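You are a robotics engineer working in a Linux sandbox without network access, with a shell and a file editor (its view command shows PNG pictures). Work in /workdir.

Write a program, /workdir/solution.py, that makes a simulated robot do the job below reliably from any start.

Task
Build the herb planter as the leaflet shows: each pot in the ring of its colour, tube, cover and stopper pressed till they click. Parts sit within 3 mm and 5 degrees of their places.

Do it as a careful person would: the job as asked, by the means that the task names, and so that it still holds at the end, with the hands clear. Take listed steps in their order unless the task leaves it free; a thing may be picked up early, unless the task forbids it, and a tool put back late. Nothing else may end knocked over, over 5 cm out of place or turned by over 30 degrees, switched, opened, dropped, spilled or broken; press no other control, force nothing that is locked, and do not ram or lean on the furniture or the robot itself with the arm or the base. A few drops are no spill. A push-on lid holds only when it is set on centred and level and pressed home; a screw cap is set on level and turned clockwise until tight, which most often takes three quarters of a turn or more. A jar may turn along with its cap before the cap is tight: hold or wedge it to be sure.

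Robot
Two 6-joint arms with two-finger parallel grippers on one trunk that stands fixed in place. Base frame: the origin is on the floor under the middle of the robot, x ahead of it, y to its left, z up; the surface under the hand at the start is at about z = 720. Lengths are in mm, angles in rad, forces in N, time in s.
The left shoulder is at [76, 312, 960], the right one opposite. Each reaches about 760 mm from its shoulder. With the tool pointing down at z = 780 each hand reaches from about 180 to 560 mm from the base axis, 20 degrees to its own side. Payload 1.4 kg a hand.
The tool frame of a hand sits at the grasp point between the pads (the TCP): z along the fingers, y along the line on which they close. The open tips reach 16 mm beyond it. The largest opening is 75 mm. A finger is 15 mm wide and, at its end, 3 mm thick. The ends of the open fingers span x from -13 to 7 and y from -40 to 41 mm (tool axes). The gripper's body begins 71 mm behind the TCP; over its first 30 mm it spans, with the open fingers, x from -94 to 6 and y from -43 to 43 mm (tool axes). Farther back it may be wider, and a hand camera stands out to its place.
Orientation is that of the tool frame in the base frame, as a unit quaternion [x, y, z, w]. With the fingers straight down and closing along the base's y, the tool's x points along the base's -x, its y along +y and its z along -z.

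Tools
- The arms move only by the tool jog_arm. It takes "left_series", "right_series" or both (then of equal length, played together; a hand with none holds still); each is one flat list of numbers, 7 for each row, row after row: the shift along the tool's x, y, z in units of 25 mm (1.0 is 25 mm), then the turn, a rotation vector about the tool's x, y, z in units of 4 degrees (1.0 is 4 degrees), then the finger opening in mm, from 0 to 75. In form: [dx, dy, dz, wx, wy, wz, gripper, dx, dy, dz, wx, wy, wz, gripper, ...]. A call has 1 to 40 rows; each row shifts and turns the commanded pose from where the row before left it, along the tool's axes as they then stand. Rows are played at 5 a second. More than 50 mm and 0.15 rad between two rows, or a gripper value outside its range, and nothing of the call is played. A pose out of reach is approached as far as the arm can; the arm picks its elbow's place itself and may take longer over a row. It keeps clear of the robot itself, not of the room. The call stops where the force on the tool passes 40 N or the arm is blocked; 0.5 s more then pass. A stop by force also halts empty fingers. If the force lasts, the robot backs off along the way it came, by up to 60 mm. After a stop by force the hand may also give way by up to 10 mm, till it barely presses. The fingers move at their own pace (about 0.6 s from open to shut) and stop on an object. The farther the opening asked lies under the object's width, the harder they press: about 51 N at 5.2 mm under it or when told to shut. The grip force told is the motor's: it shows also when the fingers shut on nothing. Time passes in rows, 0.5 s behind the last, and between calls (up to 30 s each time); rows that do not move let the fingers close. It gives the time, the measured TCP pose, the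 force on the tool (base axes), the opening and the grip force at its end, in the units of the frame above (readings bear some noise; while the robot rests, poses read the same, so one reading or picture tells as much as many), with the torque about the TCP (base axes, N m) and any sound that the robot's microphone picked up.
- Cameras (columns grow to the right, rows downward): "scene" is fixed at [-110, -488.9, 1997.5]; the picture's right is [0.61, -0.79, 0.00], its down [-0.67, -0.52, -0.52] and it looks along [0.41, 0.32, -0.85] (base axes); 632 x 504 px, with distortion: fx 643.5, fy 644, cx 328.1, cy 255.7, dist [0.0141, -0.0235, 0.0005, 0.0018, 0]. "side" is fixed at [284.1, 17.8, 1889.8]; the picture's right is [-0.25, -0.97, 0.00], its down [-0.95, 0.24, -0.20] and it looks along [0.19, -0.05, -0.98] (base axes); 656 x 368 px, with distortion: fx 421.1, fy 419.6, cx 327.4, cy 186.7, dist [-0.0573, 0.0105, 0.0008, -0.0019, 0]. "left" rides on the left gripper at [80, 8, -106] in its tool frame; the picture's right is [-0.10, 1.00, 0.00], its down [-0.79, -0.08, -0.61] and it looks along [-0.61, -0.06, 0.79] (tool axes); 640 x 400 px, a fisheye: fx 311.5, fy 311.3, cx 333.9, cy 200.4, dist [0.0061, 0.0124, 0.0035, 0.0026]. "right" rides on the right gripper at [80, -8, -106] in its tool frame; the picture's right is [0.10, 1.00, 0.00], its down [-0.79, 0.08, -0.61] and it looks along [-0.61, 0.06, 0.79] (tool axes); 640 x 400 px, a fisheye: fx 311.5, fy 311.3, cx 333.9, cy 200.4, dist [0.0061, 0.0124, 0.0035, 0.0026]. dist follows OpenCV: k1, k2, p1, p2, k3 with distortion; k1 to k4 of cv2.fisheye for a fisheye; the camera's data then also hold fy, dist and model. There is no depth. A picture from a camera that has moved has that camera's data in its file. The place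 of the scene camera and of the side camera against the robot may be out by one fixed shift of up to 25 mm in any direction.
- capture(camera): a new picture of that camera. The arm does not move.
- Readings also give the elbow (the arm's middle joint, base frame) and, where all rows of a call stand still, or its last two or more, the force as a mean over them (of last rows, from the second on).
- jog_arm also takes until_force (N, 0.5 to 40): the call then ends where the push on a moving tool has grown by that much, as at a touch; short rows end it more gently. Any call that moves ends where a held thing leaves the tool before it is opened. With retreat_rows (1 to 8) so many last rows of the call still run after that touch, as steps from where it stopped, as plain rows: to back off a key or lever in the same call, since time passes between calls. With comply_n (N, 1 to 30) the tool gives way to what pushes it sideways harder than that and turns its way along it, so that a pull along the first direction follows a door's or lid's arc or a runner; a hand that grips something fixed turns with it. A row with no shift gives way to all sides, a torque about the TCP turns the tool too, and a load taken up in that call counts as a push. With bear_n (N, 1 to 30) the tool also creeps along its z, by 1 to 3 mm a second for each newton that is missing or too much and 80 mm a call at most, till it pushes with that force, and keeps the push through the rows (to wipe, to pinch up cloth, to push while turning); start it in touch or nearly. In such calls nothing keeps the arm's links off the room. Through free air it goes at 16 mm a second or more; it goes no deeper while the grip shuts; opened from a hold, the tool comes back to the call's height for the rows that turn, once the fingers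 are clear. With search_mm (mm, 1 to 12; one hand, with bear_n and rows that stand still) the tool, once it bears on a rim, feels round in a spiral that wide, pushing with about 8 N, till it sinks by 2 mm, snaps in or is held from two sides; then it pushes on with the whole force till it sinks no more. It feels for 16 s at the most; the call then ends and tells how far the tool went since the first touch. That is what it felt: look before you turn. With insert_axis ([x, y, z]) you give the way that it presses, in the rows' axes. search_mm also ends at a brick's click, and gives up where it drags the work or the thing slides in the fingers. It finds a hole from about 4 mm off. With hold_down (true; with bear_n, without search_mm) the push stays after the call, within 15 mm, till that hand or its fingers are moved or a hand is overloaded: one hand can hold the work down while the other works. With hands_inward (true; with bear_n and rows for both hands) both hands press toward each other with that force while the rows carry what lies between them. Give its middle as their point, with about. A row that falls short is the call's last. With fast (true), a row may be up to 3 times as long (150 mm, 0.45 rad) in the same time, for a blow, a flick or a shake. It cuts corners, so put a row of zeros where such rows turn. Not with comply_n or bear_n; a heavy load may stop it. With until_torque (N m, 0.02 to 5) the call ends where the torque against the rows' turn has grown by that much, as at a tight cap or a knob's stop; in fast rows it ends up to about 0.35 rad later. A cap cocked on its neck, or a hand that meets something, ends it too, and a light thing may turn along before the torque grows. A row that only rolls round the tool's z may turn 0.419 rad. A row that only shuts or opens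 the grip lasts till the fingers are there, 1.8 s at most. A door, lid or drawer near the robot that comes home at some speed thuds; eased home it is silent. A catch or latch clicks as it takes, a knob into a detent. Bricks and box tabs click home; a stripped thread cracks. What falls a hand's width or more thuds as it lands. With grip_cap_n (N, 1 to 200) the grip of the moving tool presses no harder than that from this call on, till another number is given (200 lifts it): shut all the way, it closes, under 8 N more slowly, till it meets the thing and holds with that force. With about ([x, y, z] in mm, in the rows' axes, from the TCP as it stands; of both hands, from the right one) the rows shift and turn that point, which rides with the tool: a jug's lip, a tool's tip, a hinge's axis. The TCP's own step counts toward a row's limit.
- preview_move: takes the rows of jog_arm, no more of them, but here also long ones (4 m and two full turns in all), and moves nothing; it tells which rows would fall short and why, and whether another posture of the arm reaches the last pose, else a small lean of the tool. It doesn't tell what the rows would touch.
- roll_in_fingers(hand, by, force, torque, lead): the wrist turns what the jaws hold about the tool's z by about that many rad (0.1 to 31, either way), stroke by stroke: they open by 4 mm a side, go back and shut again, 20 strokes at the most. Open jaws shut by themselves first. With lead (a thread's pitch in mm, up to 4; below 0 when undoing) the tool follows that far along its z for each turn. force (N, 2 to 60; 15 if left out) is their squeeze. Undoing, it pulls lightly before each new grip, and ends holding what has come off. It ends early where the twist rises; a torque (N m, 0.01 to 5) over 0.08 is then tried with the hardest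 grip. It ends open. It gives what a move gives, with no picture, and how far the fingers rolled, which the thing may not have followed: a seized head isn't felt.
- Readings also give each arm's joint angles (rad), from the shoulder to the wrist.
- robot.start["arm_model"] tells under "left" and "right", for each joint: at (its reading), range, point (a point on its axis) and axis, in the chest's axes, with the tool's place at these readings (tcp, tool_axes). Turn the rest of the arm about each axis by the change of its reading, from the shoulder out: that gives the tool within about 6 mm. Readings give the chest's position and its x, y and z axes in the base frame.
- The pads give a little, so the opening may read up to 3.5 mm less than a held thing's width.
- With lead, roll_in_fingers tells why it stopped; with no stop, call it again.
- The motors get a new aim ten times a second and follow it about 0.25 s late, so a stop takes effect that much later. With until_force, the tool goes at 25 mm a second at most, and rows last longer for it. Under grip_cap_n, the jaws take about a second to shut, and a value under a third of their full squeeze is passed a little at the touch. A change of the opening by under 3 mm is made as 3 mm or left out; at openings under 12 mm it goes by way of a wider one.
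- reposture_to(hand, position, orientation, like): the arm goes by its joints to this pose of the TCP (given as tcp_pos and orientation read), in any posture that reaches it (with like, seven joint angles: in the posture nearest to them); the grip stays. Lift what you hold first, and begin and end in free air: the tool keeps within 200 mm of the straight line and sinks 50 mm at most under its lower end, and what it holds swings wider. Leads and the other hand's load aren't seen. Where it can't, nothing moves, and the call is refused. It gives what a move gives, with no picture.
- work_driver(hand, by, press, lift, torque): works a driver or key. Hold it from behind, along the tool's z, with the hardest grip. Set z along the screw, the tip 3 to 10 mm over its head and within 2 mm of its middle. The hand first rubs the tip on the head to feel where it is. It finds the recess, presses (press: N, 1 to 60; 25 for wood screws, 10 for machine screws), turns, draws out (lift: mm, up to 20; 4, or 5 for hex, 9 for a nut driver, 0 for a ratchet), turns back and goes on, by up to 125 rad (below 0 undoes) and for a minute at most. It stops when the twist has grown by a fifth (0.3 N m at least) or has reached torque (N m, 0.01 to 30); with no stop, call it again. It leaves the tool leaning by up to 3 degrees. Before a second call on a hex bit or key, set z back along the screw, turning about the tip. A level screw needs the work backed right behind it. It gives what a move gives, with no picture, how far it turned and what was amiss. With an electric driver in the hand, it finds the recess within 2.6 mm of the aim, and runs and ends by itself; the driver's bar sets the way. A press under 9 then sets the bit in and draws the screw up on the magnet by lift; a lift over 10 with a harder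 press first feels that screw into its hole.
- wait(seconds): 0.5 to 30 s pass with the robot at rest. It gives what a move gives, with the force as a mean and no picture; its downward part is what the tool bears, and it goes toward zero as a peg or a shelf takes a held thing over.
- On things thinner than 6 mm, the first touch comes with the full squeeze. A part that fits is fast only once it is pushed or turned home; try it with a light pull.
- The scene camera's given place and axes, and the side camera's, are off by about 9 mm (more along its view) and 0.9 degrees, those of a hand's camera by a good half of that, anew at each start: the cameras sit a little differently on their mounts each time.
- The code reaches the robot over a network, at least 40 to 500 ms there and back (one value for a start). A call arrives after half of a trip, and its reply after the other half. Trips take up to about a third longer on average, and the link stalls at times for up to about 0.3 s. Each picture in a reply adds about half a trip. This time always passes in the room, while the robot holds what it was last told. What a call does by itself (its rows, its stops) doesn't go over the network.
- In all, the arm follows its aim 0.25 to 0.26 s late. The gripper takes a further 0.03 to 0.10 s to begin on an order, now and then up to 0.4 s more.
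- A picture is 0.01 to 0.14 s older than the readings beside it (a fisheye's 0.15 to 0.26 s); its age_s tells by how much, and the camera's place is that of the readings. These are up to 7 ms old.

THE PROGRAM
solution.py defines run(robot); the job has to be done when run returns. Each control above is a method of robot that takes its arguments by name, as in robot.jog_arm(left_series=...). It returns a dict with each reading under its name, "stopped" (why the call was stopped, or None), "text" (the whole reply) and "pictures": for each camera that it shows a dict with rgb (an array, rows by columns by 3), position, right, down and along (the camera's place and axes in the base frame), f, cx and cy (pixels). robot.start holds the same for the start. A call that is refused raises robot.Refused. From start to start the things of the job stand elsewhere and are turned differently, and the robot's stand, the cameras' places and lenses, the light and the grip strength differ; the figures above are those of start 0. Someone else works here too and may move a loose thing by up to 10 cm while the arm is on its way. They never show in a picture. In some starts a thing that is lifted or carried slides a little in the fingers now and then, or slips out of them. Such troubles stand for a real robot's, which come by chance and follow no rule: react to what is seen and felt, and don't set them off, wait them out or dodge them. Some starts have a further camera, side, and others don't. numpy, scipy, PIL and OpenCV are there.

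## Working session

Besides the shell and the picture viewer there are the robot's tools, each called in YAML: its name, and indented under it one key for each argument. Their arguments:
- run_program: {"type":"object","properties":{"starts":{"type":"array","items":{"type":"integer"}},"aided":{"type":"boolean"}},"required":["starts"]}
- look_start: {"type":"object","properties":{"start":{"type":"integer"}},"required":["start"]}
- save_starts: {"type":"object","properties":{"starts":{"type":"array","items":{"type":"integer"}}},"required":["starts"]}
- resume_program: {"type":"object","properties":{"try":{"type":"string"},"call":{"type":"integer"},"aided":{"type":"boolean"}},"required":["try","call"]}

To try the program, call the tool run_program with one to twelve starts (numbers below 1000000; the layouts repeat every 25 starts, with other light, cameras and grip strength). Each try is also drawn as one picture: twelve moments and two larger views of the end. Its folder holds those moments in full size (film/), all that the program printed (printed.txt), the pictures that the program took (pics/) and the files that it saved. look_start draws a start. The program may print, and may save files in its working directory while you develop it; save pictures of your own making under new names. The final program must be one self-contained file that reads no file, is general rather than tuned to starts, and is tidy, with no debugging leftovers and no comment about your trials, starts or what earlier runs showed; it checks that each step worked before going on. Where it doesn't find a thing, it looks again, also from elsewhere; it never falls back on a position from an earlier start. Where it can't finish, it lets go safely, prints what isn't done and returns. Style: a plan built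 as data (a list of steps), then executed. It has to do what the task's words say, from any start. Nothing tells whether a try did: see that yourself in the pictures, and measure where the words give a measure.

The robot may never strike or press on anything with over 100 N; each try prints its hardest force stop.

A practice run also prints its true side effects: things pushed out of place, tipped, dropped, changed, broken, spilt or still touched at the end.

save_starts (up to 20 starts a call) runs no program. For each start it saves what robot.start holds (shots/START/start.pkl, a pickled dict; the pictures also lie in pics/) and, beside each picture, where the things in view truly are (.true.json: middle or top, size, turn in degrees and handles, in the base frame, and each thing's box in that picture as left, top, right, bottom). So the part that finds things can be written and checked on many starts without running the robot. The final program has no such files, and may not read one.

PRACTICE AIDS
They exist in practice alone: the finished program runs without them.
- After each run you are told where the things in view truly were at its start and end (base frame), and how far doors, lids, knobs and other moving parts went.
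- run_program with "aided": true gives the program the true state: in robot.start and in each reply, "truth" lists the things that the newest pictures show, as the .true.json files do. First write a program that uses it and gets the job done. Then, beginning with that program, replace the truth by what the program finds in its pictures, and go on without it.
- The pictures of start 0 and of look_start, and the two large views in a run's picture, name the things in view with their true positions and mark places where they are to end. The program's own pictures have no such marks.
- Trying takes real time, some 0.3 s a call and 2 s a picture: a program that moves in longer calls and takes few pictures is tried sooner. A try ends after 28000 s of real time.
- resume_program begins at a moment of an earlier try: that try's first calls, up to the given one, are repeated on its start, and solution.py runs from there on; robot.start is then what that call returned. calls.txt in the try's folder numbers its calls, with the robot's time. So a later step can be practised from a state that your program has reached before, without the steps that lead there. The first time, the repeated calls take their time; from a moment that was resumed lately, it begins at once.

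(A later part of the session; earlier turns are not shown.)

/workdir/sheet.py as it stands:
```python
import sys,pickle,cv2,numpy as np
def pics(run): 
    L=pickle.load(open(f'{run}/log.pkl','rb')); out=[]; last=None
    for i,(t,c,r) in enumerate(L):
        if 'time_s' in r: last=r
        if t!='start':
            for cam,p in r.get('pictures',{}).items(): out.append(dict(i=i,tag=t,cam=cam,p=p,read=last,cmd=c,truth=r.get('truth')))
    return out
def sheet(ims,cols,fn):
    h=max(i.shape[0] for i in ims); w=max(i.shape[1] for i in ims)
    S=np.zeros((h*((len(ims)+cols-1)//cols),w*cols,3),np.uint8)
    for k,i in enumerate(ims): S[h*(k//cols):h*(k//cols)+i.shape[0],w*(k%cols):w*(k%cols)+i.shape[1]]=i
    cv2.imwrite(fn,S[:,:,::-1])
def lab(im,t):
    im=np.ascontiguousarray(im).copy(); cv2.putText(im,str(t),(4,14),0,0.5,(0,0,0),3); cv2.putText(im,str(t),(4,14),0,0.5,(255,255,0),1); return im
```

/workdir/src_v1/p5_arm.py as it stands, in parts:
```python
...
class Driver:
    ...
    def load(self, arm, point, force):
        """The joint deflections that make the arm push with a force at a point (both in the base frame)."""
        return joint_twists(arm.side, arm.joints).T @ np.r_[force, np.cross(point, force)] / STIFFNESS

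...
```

```bash
cd /workdir && sed -n 1,290p src/p8*
```

```text
# ------------------------------------------------------------------------------------------------- the job

# host, seat: the part's place.  entry: how far above it the part begins to go in.  tips: its points that go in first.
# tight: it has little play there.  clicks: it has to be pressed home.  spare: how far above its seat it may be let go of.
# squeeze: N.  grasps: to put it in with; other_grasps: only to pick it up with.
Part = namedtuple("Part", "host seat entry tips tight clicks spare squeeze grasps other_grasps")
ORIGIN = np.zeros((1, 3))
PARTS = {
    "deck": Part("planter", shift(z=PLANTER_HEIGHT + DECK_THICKNESS - DECK_LIP), DECK_LIP,
                 box((-118, 118), (-51, 51), (-DECK_THICKNESS,)), True, False, 2, 200,
                 wall_grasps([((x, 47, 14), 0, abs(x - 5) / 40) for x in (5, -20, 30)], 14)
                 + wall_grasps([((-14.5, -16, -6.5), 90, 2)], 24), []),
    "stopper": Part("deck", shift(*STOPPER_HOLE, -9.3), 9.3, ORIGIN, True, True, 0, 200,
                    end_grasps(19.5, 27) + end_grasps(19.5, 27, (-25, -42, -48)), side_grasps((15, 27)) + lengthwise_grasps(23)),
    "tube": Part("deck", shift(*TUBE_HOLE, -60), 60, ORIGIN, True, True, 0, 200, end_grasps(70, 32),
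                 side_grasps((35, 26), (22, 26), (46, 26), (10, 26))),
    "float": Part("tube", shift(z=4), 82, ORIGIN, True, False, 7, 200, end_grasps(92.5, 14), side_grasps((20, 17))),
    "cover": Part("tube", shift(z=75), 11, ORIGIN, True, True, 0, 200, end_grasps(33, 34), side_grasps((14, 34), (22, 34))),
    **{colour + " pot": Part("deck", shift(*ring, -42), 42, ORIGIN, False, False, 2, 35, end_grasps(52.5, 54),
                             side_grasps((28, 43.5), (51, 54))) for colour, ring in RINGS.items()},
}
PLANTER_GRASPS = wall_grasps([((x, s * 55, 54), 0, abs(x) / 150) for x in (-70, 0, 70) for s in (1, -1)]
                             + [((s * 122, y, 54), 90, 0.6) for y in (-30, 0, 30) for s in (1, -1)], 6)
# Where fingertips can bear on a part that stands in its seat: on the tube's collar, on the others' tops.
PRESSES = {"stopper": narrowed(end_grasps(31, 0)[:5], 0), "tube": end_grasps(82.5, 26)[:5], "cover": narrowed(end_grasps(57, 0)[:5], 0)}
HOVER, GUIDING_FORCE, GRIPPED_FORCE, PRESS_FORCES = 20, 12, 24, (12, 20, 28, 35, 48)
REACH = 515  # all of the planter has to be this near for the parts to be put in with ease
Misfit = namedtuple("Misfit", "aside up angle")


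def things():
    return [
        Body("pot board", board_shape(), ((330, 640), (50, 450)), slack=0.8, fixed=True, floor=TABLE, top=TABLE + 10),
        Body("parts board", board_shape(), ((330, 640), (-600, -150)), slack=0.8, fixed=True, floor=TABLE, top=TABLE + 10),
        Body("planter", planter_shape(), slack=0.7, floor=TABLE),
        Body("cups", cups_shape(), fixed=True),
        Body("deck", deck_shape()),
        *(Body(colour + " pot", pot_shape(colour), slack=0.4) for colour in RINGS),
        Body("float", float_shape(), slack=0.3),
        Body("cover", cover_shape()),
        Body("tube", tube_shape(), ((250, 705), (-650, -130))),
        Body("stopper", stopper_shape()),
    ]


def between(start, end, count):
    """Poses along a straight slide on the table."""
    angle = wrap(yaw_of(end) - yaw_of(start))
    return np.array([pose(start[:3, 3] + (end - start)[:3, 3] * t, rot(Z * angle * t) @ start[:3, :3])
                     for t in np.linspace(0, 1, count)])


class Job(Hands):
    def __init__(self, robot):
        super().__init__(robot, things())

    def survey(self):
        scene, pictures = self.scene, []
        for arm in self.arms:
            views = self.sweep(arm, SURVEY)
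            if not sum(scene.calibrate(picture) for picture in views):
                raise Trouble(f"the {arm.name} camera does not see its fingers")
            self.driver.restore()
            pictures += views
        self.sketch_boards(pictures)
        loose = [body for body in scene.bodies.values() if not body.fixed]
        for body in loose:
            self.search(pictures, body, body.area)
        self.sketch_boards(pictures)
        for body in loose:
            if not body.placed:
                self.locate(body)
        fronts = [apply(body.local, body.shape.corners)[:, 0].min() for body in scene.known() if "board" in body.name]
        self.front = max(fronts, default=scene["planter"].local[0, 3] - 215) - 45

    def sketch_boards(self, pictures):
        for name, side in (("pot board", 1), ("parts board", -1)):
            self.scene.sketch([picture for picture in pictures if picture.arm.side == side], self.scene[name])
        self.scene.put(self.scene["cups"], self.scene["parts board"], np.eye(4), 0)
        self.driver.restore()

    def align_board(self):
        """While the float stands in its holder, it tells where the parts board is better than the board's own edges do."""
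        board, marker = self.scene["parts board"], self.scene["float"]
        if board.placed and marker.placed and not marker.parent and marker.local[2, 2] > 0.98:
            miss = marker.local[:3, 3] - apply(board.local, FLOAT_HOLDER)
            board.local = pose(miss * [1, 1, 0] * (norm(miss) < 35)) @ board.local

    def locate(self, body):
        super().locate(body)
        self.align_board()

    # ---- bringing the planter within easy reach

    def berth(self):
        """The best place near the robot to slide the planter to, and the loose things that are in the way there."""
        scene, planter = self.scene, self.scene["planter"]
        start = scene.where(planter)
        others = [body for body in scene.known() if body is not planter and body.parent not in self.arms]
        rim = planter.shape.points[planter.shape.points[:, 2] < 45]
        options = []
        for yaw, x, y in itertools.product((-90 * DEG, yaw_of(start)), (375, 395, 415, 432), range(-130, 110, 12)):
            goal = pose((x, y, TABLE), rot(Z * yaw))
            span = apply(goal, planter.shape.corners)[:, 0]
            if span.min() > self.front and span.max() < REACH - 20:
                cost = (x - 375) / 50 + abs(y + 10) / 200 + 0.3 * abs(wrap(yaw - yaw_of(start))) + 0.5 * abs(wrap(yaw + 90 * DEG))
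                options.append((cost, goal))
        best = (np.inf, None, [])
        for cost, goal in sorted(options, key=lambda option: option[0]):
            if cost > best[0]:
                break
            blockers = []
            for body in others:
                gaps = self.planner.gaps(between(start, goal, 9), rim, [(body.shape, scene.where(body))], False, 50.0)
                if body.fixed:
                    cost += 0.05 * max(0, 15 - gaps[1:].min()) + 100 * (gaps[1:].min() < min(2, gaps[0] - 1))
                elif gaps[1:].min() < min(6, gaps[0] - 1) or gaps[-1] < 6:
                    cost += 3
                    blockers.append(body)
                else:
                    cost += (50 - gaps[-1]) / 60 + 0.05 * max(0, 15 - gaps[1:].min())
            best = min(best, (cost, goal, blockers), key=lambda option: option[0])
        trace("berth", best[0], start[:3, 3], yaw_of(start) / DEG, best[1][:3, 3], yaw_of(best[1]) / DEG, [b.name for b in best[2]])
        return best[1:]

    def set_aside(self, body, keep_clear):
        """Put a thing down, as it lies, on the nearest free spot that is clear of some further obstacles."""
        self.locate(body)
        start, picks = self.scene.where(body), self.picks(body)[:12]
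        for where in itertools.islice(self.free_spots(body, start, apply(start, body.shape.centre), keep_clear), 60):
            for choice in picks:
                if self.place_choices(choice.arm, body, where, 45, [choice.grasp]):
                    self.pick_up(body, choice)
                    self.set_down(choice.arm, body, where)
                    self.locate(body)
                    return
        raise Trouble(f"there is no room to set the {body.name} aside")

    def planter_pick(self, arms, goal):
        """The best way for one of some arms to take the planter and slide it to a goal; or None."""
        planter, options = self.scene["planter"], []
        track = between(self.scene.where(planter), goal, 4)[1:]
        for arm in arms:
            obstacles = self.planner.obstacles(arm, [planter, self.scene["deck"], self.other(arm)])
            for choice in self.pick_choices(arm, planter, PLANTER_GRASPS):
                rating = self.planner.rate(arm, track @ choice.grasp.tool, 20, obstacles, [backed_off(50)]).min()
                options += [choice._replace(rating=choice.rating + rating)] * int(rating > -np.inf)
        return max(options, key=lambda option: option.rating, default=None)

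    def lift_deck_clear(self, goal):
        """Hold the deck out of the way, if the other hand can slide the planter meanwhile."""
        deck = self.scene["deck"]
        self.locate(deck)
        for choice in self.picks(deck):
            if self.planter_pick([self.other(choice.arm)], goal):
                self.pick_up(deck, choice)
                return True
        return False

    def slide_planter(self, choice, goal):
        scene, planter, arm = self.scene, self.scene["planter"], choice.arm
        self.park(self.other(arm))
        self.take(planter, choice, 200)
        try:
            aims = arm.reading_for(between(scene.where(planter), goal, 16)[1:] @ inv(planter.local))
            self.driver.travel(arm, list(aims[joint_margin(aims) > 0]), speed=14, pause=2)
        finally:
            self.driver.rest()
            scene.lay(planter, levelled(scene.where(planter), TABLE), 8)
            self.release(arm, planter)

    def draw_planter(self):
        scene, planter, deck = self.scene, self.scene["planter"], self.scene["deck"]
        for _ in range(8):
            for body in scene.known():
                if body.parent in self.arms and body is not deck:
                    self.put_down(body.parent)
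                if body.misses and not body.parent and body is not planter:
                    self.locate(body)
            self.locate(planter)
            start = scene.where(planter)
            if apply(start, planter.shape.corners)[:, 0].max() < REACH and abs(start[1, 3] + 10) < 140:
                return
            goal, blockers = self.berth()
            way = [(planter.shape, T) for T in between(start, goal, 16)]
            choice = self.planter_pick([arm for arm in self.arms if arm not in self.grasps], goal)
            if blockers:
                if blockers != [deck] or not self.lift_deck_clear(goal):
                    self.set_aside(min(blockers, key=lambda body: body is deck), way)
            elif choice:
                self.slide_planter(choice, goal)
            elif self.grasps:
                self.put_down(deck.parent, way)
            else:
                raise Trouble("the planter cannot be gripped")
        raise Trouble("the planter does not come near")

    # ---- fetching the parts

    def seat(self, body):
        part = PARTS[body.name]
        return self.scene.where(self.scene[part.host]) @ part.seat

    def misfit(self, body):
        """How far a part's tips are from their places, sideways and upward, and by which angle it is off."""
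        off, tips = inv(self.seat(body)) @ self.scene.where(body), PARTS[body.name].tips
        miss = apply(off, tips) - tips
        angle = angle_between(off[:3, 2], Z) if body.round else norm(untwist(off)[3:])
        return Misfit(norm(miss[:, :2]).max(), miss[:, 2].max(), angle)

    def sits(self, body):
        """Whether a part is down in its seat, which then leaves it next to no play sideways."""
        if PARTS[body.name].clicks or not body.placed or body.misses:
            return body.locked
        aside, up, angle = self.misfit(body)
        if body.round:
            return -6 < up < 3.5 and aside < 6 and angle < 5 * DEG
        return abs(up) < 4.5 and angle < 6 * DEG and aside < 25

    def depth(self, body):
        """How far a part has gone into its seat; 0 if it is elsewhere."""
        aside, up, angle = self.misfit(body)
        return max(0, PARTS[body.name].entry - up) if aside < 10 and up > -15 and angle < 15 * DEG else 0

    def seatings(self, arm, body, grasps=None):
        """How an arm can put a part in."""
        part = PARTS[body.name]
        return self.place_choices(arm, body, self.seat(body) @ shift(z=part.spare), part.entry + 30 - part.spare, grasps)

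    def usable(self, arm, body):
        """The grasps by which an arm can put a part in, each costing the more the less easily it does so."""
        return [grasp._replace(cost=2 - choice.rating) for grasp in PARTS[body.name].grasps
                for choice in self.seatings(arm, body, [grasp])[:1]]

    def pick_up(self, body, choice):
        part = PARTS[body.name]
        self.park(self.other(choice.arm))
        self.take(body, choice, part.squeeze)
        self.lift(choice.arm, 50 + self.depth(body))
        if not self.check_hold(choice.arm, body):
            self.park(choice.arm)
            self.check_hold(choice.arm, body)

    def picks(self, body, without=()):
        """All the ways in which a free hand can pick a part up, the best first."""
        part = PARTS[body.name]
        return sorted((choice for arm in self.arms if arm not in self.grasps
                       for choice in self.pick_choices(arm, body, part.other_grasps + part.grasps, without)),
                      key=lambda choice: -choice.rating)

    def best_pick(self, body, usable, without=()):
        """The best way to pick a part up so that an arm holds it by a grasp usable to it, at once or after changing hands."""
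        direct = [choice for arm in self.arms for choice in self.pick_choices(arm, body, usable[arm], without)]
        options = sorted(direct, key=lambda choice: -choice.rating)[:1]
        if body.round and not (options and options[0].rating > 0):
            tried = set()
            for choice in self.picks(body, without):
                taker = self.other(choice.arm)
                if len(tried) < (6 if options else 16) and (choice.arm, id(choice.grasp.tool)) not in tried and usable[taker]:
                    tried.add((choice.arm, id(choice.grasp.tool)))
                    found = self.planner.meeting(body, choice.arm, choice.grasp, taker, usable[taker])
                    trace("option", choice.arm.name, round(choice.rating, 2), choice.grasp.tool[:3, 2:].T.ravel(), found and round(found[0], 2))
                    if found:
                        options.append(choice._replace(rating=choice.rating + found[0] - 5))
        return max(options, key=lambda option: option.rating, default=None)

    def any_pick(self, body, needed, without=()):
        """A way to pick a part up only to put it down in a better place, with so much room; or None."""
        part = PARTS[body.name]
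        grasps = part.grasps + part.other_grasps + skewed(part.other_grasps)
        grasps += [grasp._replace(opening=grasp.opening - 8, cost=grasp.cost + 1) for grasp in shallower(grasps, 3)]
        picks = [choice for arm in self.arms for choice in
                 self.choices(arm, body, self.scene.where(body), grasps, (backed_off(55), raised(40)), without, needed)]
        return max(picks, key=lambda choice: choice.rating, default=None)

    def stand_aside(self, body):
        """Take a lying part away and stand it up, so that it cannot roll; False if it cannot be gripped."""
        self.locate(body)
        choice = self.best_pick(body, {arm: PARTS[body.name].grasps for arm in self.arms}) or self.any_pick(body, 1)
        if choice is None:
            return False
        self.pick_up(body, choice)
        if not body.shape.topples and body.local[2, 2] > -0.6:
            self.hand_over(body, PARTS[body.name].grasps[:5])
        self.put_down(body.parent)
        self.locate(body)
        return True

    def fetch(self, body):
        """Pick a part up, or else make room for that.  Only where nothing else helps may the fingers brush past a thing."""
```

```bash
cd /workdir && sed -n 290,560p src/p8*; cat src/p9*
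```

```text
        """Pick a part up, or else make room for that.  Only where nothing else helps may the fingers brush past a thing."""
        usable = {arm: self.usable(arm, body) for arm in self.arms}
        choice = self.best_pick(body, usable)
        beside = [other for other in self.scene.known() if other.rolls and other is not body
                  and self.planner.gaps(other.local[None], other.shape.points, [(body.shape, self.scene.where(body))], False)[0] < 25]
        if choice is None and any(self.best_pick(body, usable, [other]) and self.stand_aside(other) for other in beside):
            return
        choice = choice or self.any_pick(body, 1) or self.any_pick(body, -3) or self.any_pick(body, -3, beside)
        if choice is None:
            raise Trouble(f"there is no way to grip the {body.name}")
        trace("fetch", body.name, choice.arm.name, choice.rating, choice.grasp.opening - choice.grasp.width, choice.tool[:3].T.ravel())
        self.pick_up(body, choice)

    def regrip(self, arm, body):
        """Pass a part that cannot be put in as it is held to the other hand, or else put it down where it is easier to take."""
        usable = {taker: self.usable(taker, body) for taker in self.arms}
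        if not (body.round and self.hand_over(body, usable[self.other(arm)])):
            self.put_down(arm, wanted=usable)

    # ---- putting the parts in

    def over_seat(self, body, height, like=None):
        """The tool's pose that holds a part at a height over its seat."""
        seat = self.seat(body)
        if body.round:
            seat = spun_like(seat, self.scene.where(body) if like is None else like)
        return seat @ shift(z=height) @ inv(body.local)

    def watch(self, body, lookers):
        """Look at a held part and its host with some cameras."""
        host = self.scene[PARTS[body.name].host]
        self.scene.strain(lookers[0])
        self.check_hold(lookers[0], body, host)
        for arm in lookers[1:]:
            self.observe(arm, body, host)
        base = self.scene["planter" if body.name == "deck" else "deck"]
        if base.misses > 1 and (body.round or self.misfit(body).up > DECK_LIP + 4):
            raise Trouble(f"the {base.name} is not where it was")

    def touch_in(self, arm, body, lookers):
        """Get a round part started in its seat by light touches, correcting the aim by sight after each miss."""
        part, driver = PARTS[body.name], self.driver
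        outward = unit((arm.tool[:3, 3] - link_frames(arm.side, arm.joints)[0][:3, 3]) * [1, 1, 0])
        bias = 0.0
        for attempt in range(12):
            spiral = 0.3 * max(0, attempt - 3) * rot(Z * 2.4 * attempt) @ X
            aim = pose(bias * outward + spiral) @ self.over_seat(body, part.entry)
            tip = body.local[:3, 3]
            driver.settle(arm, shift(z=HOVER) @ aim, -Z, tip, 0.8 if part.tight else 1.5, joints=SIDEWAYS_JOINTS)
            driver.plunge(arm, aim, HOVER + 4, 5)
            before = (inv(self.seat(body)) @ self.scene.where(body))[:3, 3] - Z * part.entry
            self.watch(body, lookers)
            trace("peck", body.name, attempt, "bias %.1f" % bias, before, (inv(self.seat(body)) @ self.scene.where(body))[:3, 3] - Z * part.entry,
                  "%.1f" % (self.misfit(body).angle / DEG), driver.reply[arm.name + "_force"])
            drift = (self.scene.where(body)[:3, 3] - apply(aim, tip)) @ outward
            if body.locked or self.misfit(body).aside < (2.3 if part.tight else 6) + 2.5 * ramp(self.depth(body), 1, 2.5):
                driver.push(arm, self.over_seat(body, part.entry - 11))
                self.watch(body, lookers)
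                trace("  further", np.array(self.misfit(body)) / [1, 1, DEG] - [0, part.entry, 0], driver.reply[arm.name + "_force"])
                if self.depth(body) > 4.5 or body.locked:
                    return
            bias = np.clip(bias - 0.5 * (drift + bias), -4, 4)
            self.lift(arm, HOVER)
            if not self.seatings(arm, body):
                raise Trouble(f"the {body.name} has turned in the fingers")
        raise Trouble(f"the {body.name} does not go in")

    def slide_in(self, arm, body, lookers):
        """Dip one corner of the deck into the planter, slide it against the walls and let the other corners down."""
        tips, driver, planter = PARTS[body.name].tips, self.driver, self.scene["planter"]
        for corner in tips[[3, 1, 3, 2, 1, 0]]:
            toward = np.sign(corner) * [1, 1, 0]
            dip = pose(corner) @ pose(R=rot(np.cross(Z, 0.5 * DECK_LIP * toward / np.abs(corner)))) @ pose(-corner)
            inside, against, level = (self.seat(body) @ pose(mm * toward + Z * z) @ tilt @ inv(body.local)
                                      for mm, z, tilt in ((-7, 0, dip), (8, 0, dip), (8, -5, np.eye(4))))
            driver.settle(arm, shift(z=HOVER) @ inside, -Z, apply(body.local, tips), 1.5, joints=SIDEWAYS_JOINTS)
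            driver.plunge(arm, inside, HOVER + 4, 0)
            trace("dipped", (apply(inv(self.seat(body)) @ self.scene.where(body), tips) - tips).ravel())
            driver.straight(arm, inside, against, speed=5)
            driver.straight(arm, against, level, speed=5)
            driver.rest()
            flat = levelled(self.scene.where(body), self.seat(body)[2, 3] - 3)
            driver.push(arm, flat @ inv(body.local), -7 * Z, apply(body.local, 20 * Y))
            self.scene.loosen(planter, planter.freedom(4))
            self.watch(body, lookers)
            trace("level", (apply(inv(self.seat(body)) @ self.scene.where(body), tips) - tips).ravel(), driver.reply[arm.name + "_force"])
            if abs(self.misfit(body).up) < 4.5:
                driver.push(arm, flat @ inv(body.local))
                return
            driver.straight(arm, arm.tool, self.over_seat(body, DECK_LIP + HOVER))
            self.watch(body, lookers)
        raise Trouble(f"the {body.name} does not go in")

    def drive_home(self, arm, body):
        """Lower a part that has entered its seat, pushing harder where it stops short, till it rests, clicks or slides."""
        part, driver = PARTS[body.name], self.driver
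        force, height = 0, self.misfit(body).up
        with suppress(Trouble):
            while not body.locked and height > -6 and force <= (GRIPPED_FORCE if part.clicks and height < 8 else GUIDING_FORCE):
                driver.push(arm, self.over_seat(body, max(height - 16, part.spare - 4)), -force * Z, body.local[:3, 3])
                last, height = height, self.misfit(body).up
                trace("home", body.name, force, np.array(self.misfit(body)) / [1, 1, DEG], driver.reply[arm.name + "_force"])
                if not part.clicks and height < part.spare + 2:
                    break
                force += 6 * (height > last - 2.5)
            if force:
                driver.push(arm, self.over_seat(body, height + 0.15 * force - 2))

    def press_home(self, body):
        """Press on a part that stands in its seat with the fingertips till it clicks."""
        scene, driver, part = self.scene, self.driver, PARTS[body.name]
        choices = [choice for arm in self.arms for choice in self.choices(arm, body, scene.where(body), PRESSES[body.name], [backed_off(55)])]
        if not choices:
            raise Trouble(f"there is no way to press the {body.name}")
        choice = max(choices, key=lambda choice: choice.rating)
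        arm, driver.pressed = choice.arm, body
        self.park(self.other(arm))
        self.approach(body, choice)
        above = arm.tool
        try:
            driver.set_grip(arm, 0)
            for force in itertools.takewhile(lambda _: not body.locked, PRESS_FORCES):
                driver.push(arm, shift(z=-4 - max(0, self.misfit(body).up)) @ above, -force * Z, PAD)
                trace("press", body.name, force, apply(inv(self.seat(body)) @ arm.tool, PAD), driver.reply[arm.name + "_force"])
        finally:
            driver.relax(arm)
            driver.set_grip(arm, choice.grasp.opening)
            driver.straight(arm, arm.tool, above @ shift(z=-50))
            if body.locked:
                scene.put(body, scene[part.host], spun_like(part.seat, body.local), spread(0.3, 0.3))
        if not body.locked:
            raise Trouble(f"the {body.name} does not click")

    def bring_watcher(self, arm, body):
        """Bring an arm's camera to where it sees the way of a part into its seat; False if there is no such place."""
        part = PARTS[body.name]
        holder = [self.over_seat(body, part.entry + height) for height in (-12, 25)]
        if body.round:
            point = apply(self.seat(body), Z * part.entry)
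        else:
            point = max(apply(self.seat(body), box((-126, 126), (0,), (-20,))), key=lambda end: arm.side * end[1])
        return self.view(arm, body, point, 210, [body.parent.tool], holder, slant=25)

    def insert(self, arm, body, planned):
        part, helper = PARTS[body.name], self.other(arm)
        self.park(helper)
        self.move(arm, self.over_seat(body, part.entry + 30, planned @ body.local))
        self.watch(body, [arm])
        lookers = [arm] + [helper] * (part.tight and self.bring_watcher(helper, body))
        trace("lookers", len(lookers))
        self.driver.straight(arm, arm.tool, self.over_seat(body, part.entry + HOVER))
        self.watch(body, lookers)
        if not self.seatings(arm, body):
            raise Trouble(f"the {body.name} has slid in the fingers")
        self.driver.pressed = body if part.clicks else None
        if body.round:
            self.touch_in(arm, body, lookers)
            if part.entry > 15:
                self.park(helper)
                lookers = [arm]
            self.drive_home(arm, body)
        else:
            self.slide_in(arm, body, lookers)
        self.watch(body, lookers)
        self.leave_in_seat(arm, body)
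        for looker in lookers:
            self.observe(looker, body, self.scene[part.host])
        trace("released", body.name, np.array(self.misfit(body)) / [1, 1, DEG])

    def leave_in_seat(self, arm, body):
        scene, part = self.scene, PARTS[body.name]
        trace("before release", body.name, np.array(self.misfit(body)) / [1, 1, DEG])
        scene.attach(body, scene[part.host], (1.5, 1.5, 1.5 + part.spare), 60 / body.shape.radius)
        if body.locked or body.round and not part.clicks and self.misfit(body).up < part.spare + 4:
            scene.put(body, scene[part.host], spun_like(part.seat, body.local), spread(0.3, 0.3) if body.locked else spread(1.2, 1.5))
        self.release(arm, body)

    def join_deck_and_planter(self):
        """From now on the planter is followed by way of the deck, which shows better."""
        scene, deck, planter = self.scene, self.scene["deck"], self.scene["planter"]
        scene.attach(deck, None, 0, 0)
        scene.put(planter, deck, inv(PARTS["deck"].seat), spread(0.5, 0.2))
        planter.fixed, planter.misses, deck.floor = True, 0, TABLE + PLANTER_HEIGHT - DECK_LIP
        deck.top = deck.floor + DECK_THICKNESS
        scene.expect(deck, levelled(deck.local, deck.top), ORIGIN[0], (50, 50, 0.5), (0.2, 0.2, 20))

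    def fit(self, name):
        """Bring a part to its seat from wherever it is now."""
        body, base = self.scene[name], self.scene["planter" if name == "deck" else "deck"]
        for _ in range(8):
            if base.misses and body.parent is not base:
                self.locate(base)
            if body.parent in self.arms:
                arm = body.parent
                choices = self.seatings(arm, body)
                if body.misses > 1:
                    self.put_down(arm)
                elif choices:
                    self.insert(arm, body, choices[0].tool)
                else:
                    self.regrip(arm, body)
            elif not self.sits(body):
                self.locate(body)
                if PARTS[name].clicks and self.depth(body) > PARTS[name].entry - 6:
                    self.press_home(body)
                elif not self.sits(body):
                    self.fetch(body)
            else:
                if name == "deck":
                    self.join_deck_and_planter()
                return
        raise Trouble(f"the {name} does not come to sit")

    def check_deck(self):
        """Measure anew whether the deck lies down in the planter, and lay it in again if it doesn't."""
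        scene, deck, planter = self.scene, self.scene["deck"], self.scene["planter"]
        if planter.fixed:
            scene.loosen(deck, deck.doubt((1, 1, 4), (1.5, 1.5, 0.3)))
            self.locate(deck)
            trace("deck check", apply(scene.where(deck), PARTS["deck"].tips)[:, 2] - deck.floor, deck.misses)
            if apply(scene.where(deck), PARTS["deck"].tips)[:, 2].max() > deck.floor + 4.5:
                planter.fixed = False
                scene.lay(planter, levelled(scene.where(planter), TABLE), 5)
                self.locate(planter)
        self.fit("deck")

    def check_pots(self):
        for colour in RINGS:
            self.locate(self.scene[colour + " pot"])
            trace("pot check", colour, np.array(self.misfit(self.scene[colour + " pot"])) / [1, 1, DEG])
            self.fit(colour + " pot")

    def recover(self):
        """After trouble: note what has fallen out of a hand, and bring the hands into free air."""
        driver = self.driver
        driver.rest()
        for arm in list(self.grasps):
            body = next(iter(self.planner.carried(arm)), None)
            if body is None:
                self.release(arm, None, (12,))
            elif body.locked:
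                self.leave_in_seat(arm, body)
            elif not self.holds(arm):
                self.note_loss(arm, body)
        arms = sorted(self.arms, key=lambda arm: arm in self.grasps)
        for arm in arms:
            with suppress(Trouble):
                if arm in self.grasps:
                    self.lift(arm, max(45, 25 + self.depth(self.planner.carried(arm)[0])))
                elif self.planner.room(arm.tool[None], arm.opening, self.planner.obstacles(arm, [self.other(arm)]), 30.0)[0] < 25:
                    driver.straight(arm, arm.tool, arm.tool @ shift(z=-45))
        for arm in arms:
            with suppress(Trouble):
                if self.planner.spacing(arm.tool[None], self.other(arm).tool)[0] < 220:
                    self.park(arm)

    def clear_away(self):
        """Put down whatever is still held and take the hands out of the way."""
        for arm in list(self.grasps):
            self.put_down(arm)
        for arm in self.arms:
            self.park(arm)


# ------------------------------------------------------------------------------------------------- the plan

Step = namedtuple("Step", "title action arguments")
ATTEMPTS = 8
PLAN = [
    Step("find the things", Job.survey, ()),
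    Step("draw the planter near", Job.draw_planter, ()),
    Step("lay the deck into the planter", Job.fit, ("deck",)),
    Step("press the stopper in", Job.fit, ("stopper",)),
    Step("press the tube in", Job.fit, ("tube",)),
    Step("stand the float in the tube", Job.fit, ("float",)),
    Step("check that the deck lies flat", Job.check_deck, ()),
    Step("press the cover on", Job.fit, ("cover",)),
    Step("set the orange pot in its ring", Job.fit, ("orange pot",)),
    Step("set the purple pot in its ring", Job.fit, ("purple pot",)),
    Step("set the yellow pot in its ring", Job.fit, ("yellow pot",)),
    Step("check that the deck still lies flat", Job.check_deck, ()),
    Step("check that the pots still sit", Job.check_pots, ()),
]
LAST_STEP = Step("take the hands away", Job.clear_away, ())


def carry_out(job, step):
    """Do a step, trying again after trouble; tells whether it got done."""
    for attempt in range(ATTEMPTS):
        try:
            if attempt:
                job.recover()
            step.action(job, *step.arguments)
            trace("DONE", step.title)
            return True
        except Exception as trouble:
            trace("TROUBLE", step.title, trouble, "" if isinstance(trouble, Trouble) else _tb.format_exc())
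            print(f"{step.title}: {trouble}")
    return False


def run(robot):
    job, steps = Job(robot), list(PLAN)
    while steps and carry_out(job, steps[0]):
        steps.pop(0)
    if not carry_out(job, LAST_STEP):
        steps.append(LAST_STEP)
    print("Not done: " + "; ".join(step.title for step in steps) if steps else "The planter is built.")
```

View /workdir/start0/pics/000_scene.png

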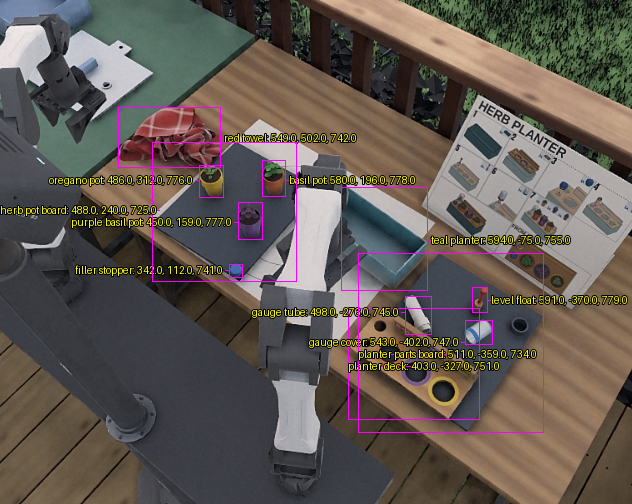

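```bash
cd /workdir && ls runs | tail -12 && cat lib.py tv.py rg.sh th.py && bash rg.sh 030_start27 0 2000 "chi|settle|candidate" 170 | grep -n -i -E "TROUBLE|DONE|fetch|stopper" | head -90
```

```text
030_start13
030_start15
030_start2
030_start23
030_start27
030_start4
030_start5
030_start6
031_start13
032_start13
033_start13
034_start13
import glob,pickle,json
for f in sorted(glob.glob('/workdir/src/p*.py')): exec(compile(open(f).read(),f,'exec'))
np.set_printoptions(precision=2,suppress=True,linewidth=200)
from sheet import sheet,lab,pics
def draw(pic,shape,T,screens=(),k=1,im=None,col=(0,255,0)):
    if im is None: im=cv2.resize(np.clip(255*(pic.rgb/255)**.7,0,255).astype(np.uint8),None,fx=k,fy=k,interpolation=cv2.INTER_CUBIC)
    e,_=pic.visible_edges(shape,T,screens)
    if len(e):
        for u,v in pic.trace(T,e)[0]: cv2.circle(im,(int(round((u+.5)*k*8-4)),int(round((v+.5)*k*8-4))),6,col,-1,cv2.LINE_AA,3)
    return im
def crop(pic,shape,T,screens=(),size=300,t=''):
    c=apply(T,shape.centre); uv=pic.project(c); r=max(20,1.15*shape.radius*311/norm(c)); k=size/2/r
    M=np.array([[k,0,size/2-k*uv[0]],[0,k,size/2-k*uv[1]]])
    im=cv2.warpAffine(np.clip(255*(pic.rgb/255)**.7,0,255).astype(np.uint8),M,(size,size),flags=cv2.INTER_CUBIC)
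    e,_=pic.visible_edges(shape,T,screens)
    if len(e):
        for u,v in pic.trace(T,e)[0]@M[:,:2].T+M[:,2]: cv2.circle(im,(int(u*8),int(v*8)),6,(0,255,0),-1,cv2.LINE_AA,3)
    return lab(im,t)
def mount0(h):
    s=SIDE[h]; U,_,V=np.linalg.svd(np.array([[-.098*s,-.7866,-.610],[.9951,-.0785*s,-.059*s],[0,-.613,.790]])); return pose((79.5,7.65*s,-106.3),U@V)
def calls(run):
    out=[]
    with open(f'/workdir/runs/{run}/calls.pkl','rb') as f:
        while True:
            try: out.append(pickle.load(f))
            except Exception: return out
TRUE={'planter':'teal planter','deck':'planter deck','orange pot':'basil pot','purple pot':'purple basil pot','yellow pot':'oregano pot','float':'level float','tube':'gauge tube','cover':'gauge cover','stopper':'filler stopper','pot board':'herb pot board','parts board':'planter parts board'}
def truth0(s):
    T={}
    for f in glob.glob(f'/workdir/shots/{s%25}/pics/*.true.json'):
        for t in json.load(open(f))['things']: T[t['name']]=t
    return T
def replay(run):
    arms=[Arm('left'),Arm('right')]; sc=Scene(arms,things()); P=[]
    for k,a,r in calls(run):
        if 'time_s' in r:
            for arm in arms: sc.follow(arm,joints_from_reading(arm.side,r[arm.name+'_joint angles'])); arm.opening=r[arm.name+'_gripper_width']
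        if k=='capture': P.append(Picture(r['pictures'][a['camera']],arms[a['camera']=='right']))
    return sc,P
def tracks(run):
    C=calls(run); out=[]; P={}
    SH={'PALM':PALM,'CAMERA_MOUNT':CAMERA_MOUNT,'F1':FINGERS[1],'F-1':FINGERS[-1],'FOREARM':FOREARM,'WRIST':WRIST,**{b.name:b.shape for b in things()}}
    class T(dict):
        @property
        def pic(t):
            if t['n'] not in P: P[t['n']]=Picture(C[t['n']][2]['pictures'][t['arm']],Arm(t['arm']))
            return P[t['n']]
    with open(f'/workdir/runs/{run}/tracks.pkl','rb') as f:
        while True:
            try: t=T(pickle.load(f))
            except Exception: return out
            t['scr']=[(SH[n],P_,m) for n,P_,m in t['scr'] if n in SH]; t['shape']=SH.get(t['name']); t['run']=run; out.append(t)
# tv.py NAMES(,) FILTER RUN... : refit logged tracks with the present shapes and draw them
from lib import *
import sys
def refit(t,shape=None,wide=0):
    shape=shape or t['shape']; pic=t.pic; S=t['S']+spread(wide,wide,pose(shape.centre))
    return pic.fit(shape,t['ex'],S,t['scr'],t['T'] if t['q'] else pic.slide(shape,t['ex'],t['scr'],12))
def show(t,fit,size=330,shape=None):
    pic=t.pic; shape=shape or t['shape']; T=fit.pose if fit else t['ex']
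    c=apply(T,shape.centre); uv=pic.project(c); r=max(20,1.15*shape.radius*311/norm(c)); k=size/2/r
    M=np.array([[k,0,size/2-k*uv[0]],[0,k,size/2-k*uv[1]]])
    im=cv2.warpAffine(np.clip(255*(pic.rgb/255)**.75,0,255).astype(np.uint8),M,(size,size),flags=cv2.INTER_CUBIC)
    e,seen=pic.visible_edges(shape,T,t['scr'])
    if len(e):
        px,n=pic.trace(T,e); gap,con,like=pic.find_edges(px,n,e[:,COLOUR],2)
        for (u,v),g,c_,l in zip(px@M[:,:2].T+M[:,2],gap,con,like):
            cv2.circle(im,(int(u*8),int(v*8)),9,(255,255,0) if l<.3 else (0,200,255) if c_<.055 else (255,0,0) if abs(g)>1 else (0,255,0),-1,cv2.LINE_AA,3)
    return lab(im,'%s %s:%d q%s>%.2f s%.1f'%(t['name'],t['run'][2:].replace('start',''),t['n'],t['q'] and round(float(t['q']),2),fit.quality if fit else 0,seen))
if __name__=='__main__':
    ims=[]
    for run in sys.argv[3:]:
        for t in tracks(run):
            n,q,d,held=t['n'],t['q'],norm(apply(t['ex'],t['shape'].centre)),t['parent'] in SIDE
            if t['name'] in sys.argv[1].split(',') and eval(sys.argv[2]): ims.append(t)
    print(len(ims)); ims=[ims[i] for i in np.unique(np.linspace(0,len(ims)-1,min(18,len(ims))).astype(int))]
    sheet([show(t,refit(t)) for t in ims],min(6,len(ims)),'v/a.jpg')
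#!/bin/bash
# rg.sh RUN FROM TO [exclude-regex] [width]
awk -F'[][]' -v a=$2 -v b=$3 '$2>=a && $2<=b' /workdir/runs/$1/trace.txt | grep -v "\] chi\|candidate\|${4:-settle\|observe}" | sed 's/np.float64(\(-\?[0-9]*\.[0-9][0-9]\?\)[0-9e-]*)/\1/g; s/\(\.[0-9][0-9]\)[0-9]\+/\1/g; s/  */ /g' | cut -c1-${5:-170}
# th.py RUN name... : when things truly moved
from lib import *
import sys
C=calls(sys.argv[1]); last={}
for n,(k,a,r) in enumerate(C):
    for t in r.get('truth') or []:
        for name in sys.argv[4:]:
            if t['name']==TRUE[name]:
                v=np.array([*t['centre'],t['tilt']])
                if int(sys.argv[2])<=n<=int(sys.argv[3]) and (name not in last or np.abs(v-last[name]).max()>1.5): print(n,name,*v.astype(int),'yaw',int(t['yaw']),end=' | '); last[name]=v
9:[42] search stopper 0.25 [ 0.96 -0.06 0.26 603.63 170.91 727.86]
10:[42] DONE find the things
11:[46] observe left {'planter': 0.78, 'float': 0.94, 'cover': 0.88, 'stopper': 0.72}
24:[80] DONE draw the planter near
27:[89] fetch deck right 1.72 18 [ 0.02 -0.98 -0.2 -1. -0.03 0. -0.01 0.2 -0.98 415.02 -291.28 768.57]
58:[141] DONE lay the deck into the planter
59:[146] observe left {'stopper': 0.77}
60:[150] observe left {'stopper': 0.74, 'orange pot': 0.76}
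61:[155] observe left {'stopper': 0.68, 'orange pot': 0.92, 'purple pot': 0.8, 'yellow pot': 0.77}
62:[155] search stopper 0.59 [ 0.93 -0.01 0.37 606.54 171.89 723.65]
63:[175] search stopper 0.76 [ 0.93 -0.03 0.36 604.07 170.89 724.39]
68:[175] fetch stopper left 1.16 18 [ -0.84 0.02 -0.54 0.03 1. -0. 0.54 -0.01 -0.84 611.12 170.69 737.74]
69:[179] observe left {'stopper': 0.77, 'orange pot': 0.79}
70:[182] observe left {'stopper': 0.65, 'orange pot': 0.72}
75:[192] observe left {'stopper': 0, 'orange pot': 0.71}
76:[192] TROUBLE press the stopper in the stopper is not between the fingers 
77:[197] observe left {'stopper': 0.77, 'orange pot': 1.0}
78:[201] observe left {'stopper': 0.86, 'deck': 0.67, 'orange pot': 0.97}
80:[206] observe left {'stopper': None, 'orange pot': 0.68}
81:[206] search stopper 0.42 [ 0.95 -0.09 0.3 609.58 171.05 726.31]
82:[226] search stopper 0.44 [ 0.95 -0.08 0.31 610.23 171.4 727.24]
83:[247] search stopper 0.43 [ 0.95 -0.08 0.31 610.4 171.62 727.3 ]
84:[268] search stopper 1.28 [ 0.94 -0.05 0.32 608.58 171.03 723.84]
86:[268] fetch stopper left 0.37 10 [ -0.86 0.04 -0.51 0.05 1. -0. 0.51 -0.02 -0.86 614.53 170.75 739.52]
87:[271] observe left {'stopper': 0.63, 'orange pot': 0.69}
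88:[274] observe left {'stopper': 0, 'orange pot': 0.77}
89:[274] TROUBLE press the stopper in the stopper is not before the fingers 
90:[279] observe left {'stopper': 0.76, 'orange pot': 0}
91:[283] observe left {'stopper': 0.56, 'orange pot': 0}
92:[287] observe left {'stopper': 0.63, 'purple pot': 0}
93:[287] search stopper 0.23 [ 0.95 -0.02 0.32 601.11 172.64 725.77]
94:[307] search stopper 0.56 [ 0.95 -0.03 0.32 599.78 171.46 726.16]
95:[328] search stopper 0.52 [ 0.95 -0.03 0.32 599.93 171.59 726.05]
96:[348] search stopper 1.40 [ 0.94 -0.02 0.34 601.3 172.27 724.87]
101:[348] fetch stopper left 1.19 18 [ -0.85 0.02 -0.53 0.02 1. -0. 0.53 -0.01 -0.85 608.62 172.11 738.08]
102:[352] observe left {'stopper': 0.86, 'orange pot': 0}
103:[355] observe left {'stopper': 0.64, 'orange pot': 0.8}
108:[365] observe left {'stopper': 0, 'orange pot': 0}
109:[365] TROUBLE press the stopper in the stopper is not between the fingers 
110:[370] observe left {'stopper': 0.6, 'orange pot': 0.81}
111:[374] observe left {'stopper': 0.55, 'orange pot': 0.81}
112:[378] observe left {'stopper': 0, 'orange pot': 0.68}
113:[378] search stopper 0.57 [ 0.99 -0.1 -0.03 620.98 170.2 731.68]
114:[398] search stopper 0.87 [ 0.99 -0.11 -0.05 620.15 169.38 731.55]
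117:[398] fetch stopper left 1.05 18 [ -0.83 0.09 -0.55 0.11 0.99 -0. 0.54 -0.06 -0.84 628.08 168.5 738.77]
118:[402] observe left {'stopper': 0.68, 'orange pot': 0.78}
119:[405] observe left {'stopper': 0.72, 'orange pot': 0}
124:[415] observe left {'stopper': 0}
125:[415] TROUBLE press the stopper in the stopper is not between the fingers 
126:[420] observe left {'stopper': 0, 'orange pot': 0.66}
127:[424] observe left {'stopper': None, 'deck': 0, 'orange pot': 0.92}
128:[428] observe left {'stopper': 0, 'orange pot': 0.81, 'purple pot': 0.9, 'yellow pot': 0.68}
129:[428] search stopper 0.58 [ 0.04 -0.01 -1. 660.84 152.53 741.82]
130:[430] TROUBLE press the stopper in the left arm was stopped on its way 
133:[443] observe left {'stopper': 0.83}
134:[447] observe left {'stopper': 0.77, 'orange pot': 0.84, 'yellow pot': 0.74}
135:[451] observe left {'stopper': 0.88, 'deck': 0.95, 'purple pot': 0.8}
136:[451] TROUBLE press the stopper in there is no way to grip the stopper 
137:[455] observe left {'stopper': 0.82}
138:[459] observe left {'stopper': 0.82, 'orange pot': 0.93}
139:[459] TROUBLE press the stopper in there is no way to grip the stopper 
140:[462] observe left {'stopper': 0.86, 'orange pot': 0.95}
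141:[466] observe left {'stopper': 0.85}
142:[466] TROUBLE press the stopper in there is no way to grip the stopper 
143:[467] DONE take the hands away
```

```bash
cd /workdir && export OMP_NUM_THREADS=1 && python th.py 030_start27 0 500 stopper; echo; python tv.py stopper "140<n<420" 030_start27; ls runs | tail -8; for s in $(seq 0 24); do python - <<EOF
import glob,json
T={}
for f in glob.glob('/workdir/shots/$s/pics/*.true.json'):
    for t in json.load(open(f))['things']: T[t['name']]=t
t=T.get('filler stopper'); print($s, t and ([round(x) for x in t['centre']], t.get('tilt')), end=' | ')
EOF
done
```

```text
0 stopper 619 156 733 65 yaw -28 | 357 stopper 620 156 733 67 yaw -30 | 361 stopper 635 155 733 90 yaw -96 | 406 stopper 635 140 734 90 yaw 83 | 
58
030_start27
030_start4
030_start5
030_start6
031_start13
032_start13
033_start13
034_start13
0 ([342, 112, 741], 0) | 1 ([566, 305, 741], 0) | 2 ([619, 156, 733], 65) | 3 ([571, 194, 741], 0) | 4 ([558, 333, 741], 0) | 5 ([539, 369, 741], 0) | 6 ([416, 23, 741], 0) | 7 ([382, 249, 741], 0) | 8 ([367, 220, 741], 0) | 9 ([358, 57, 741], 0) | 10 ([458, 296, 741], 0) | 11 ([531, 329, 741], 0) | 12 ([366, 400, 741], 0) | 13 ([338, 319, 741], 0) | 14 ([344, 166, 741], 0) | 15 ([535, 257, 741], 0) | 16 ([453, 348, 741], 0) | 17 ([457, 265, 741], 0) | 18 ([588, 322, 741], 0) | 19 ([380, 352, 741], 0) | 20 ([331, 382, 741], 0) | 21 ([415, 348, 741], 0) | 22 ([571, 300, 741], 0) | 23 ([494, 222, 741], 0) | 24 ([483, 274, 741], 0) | 
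```

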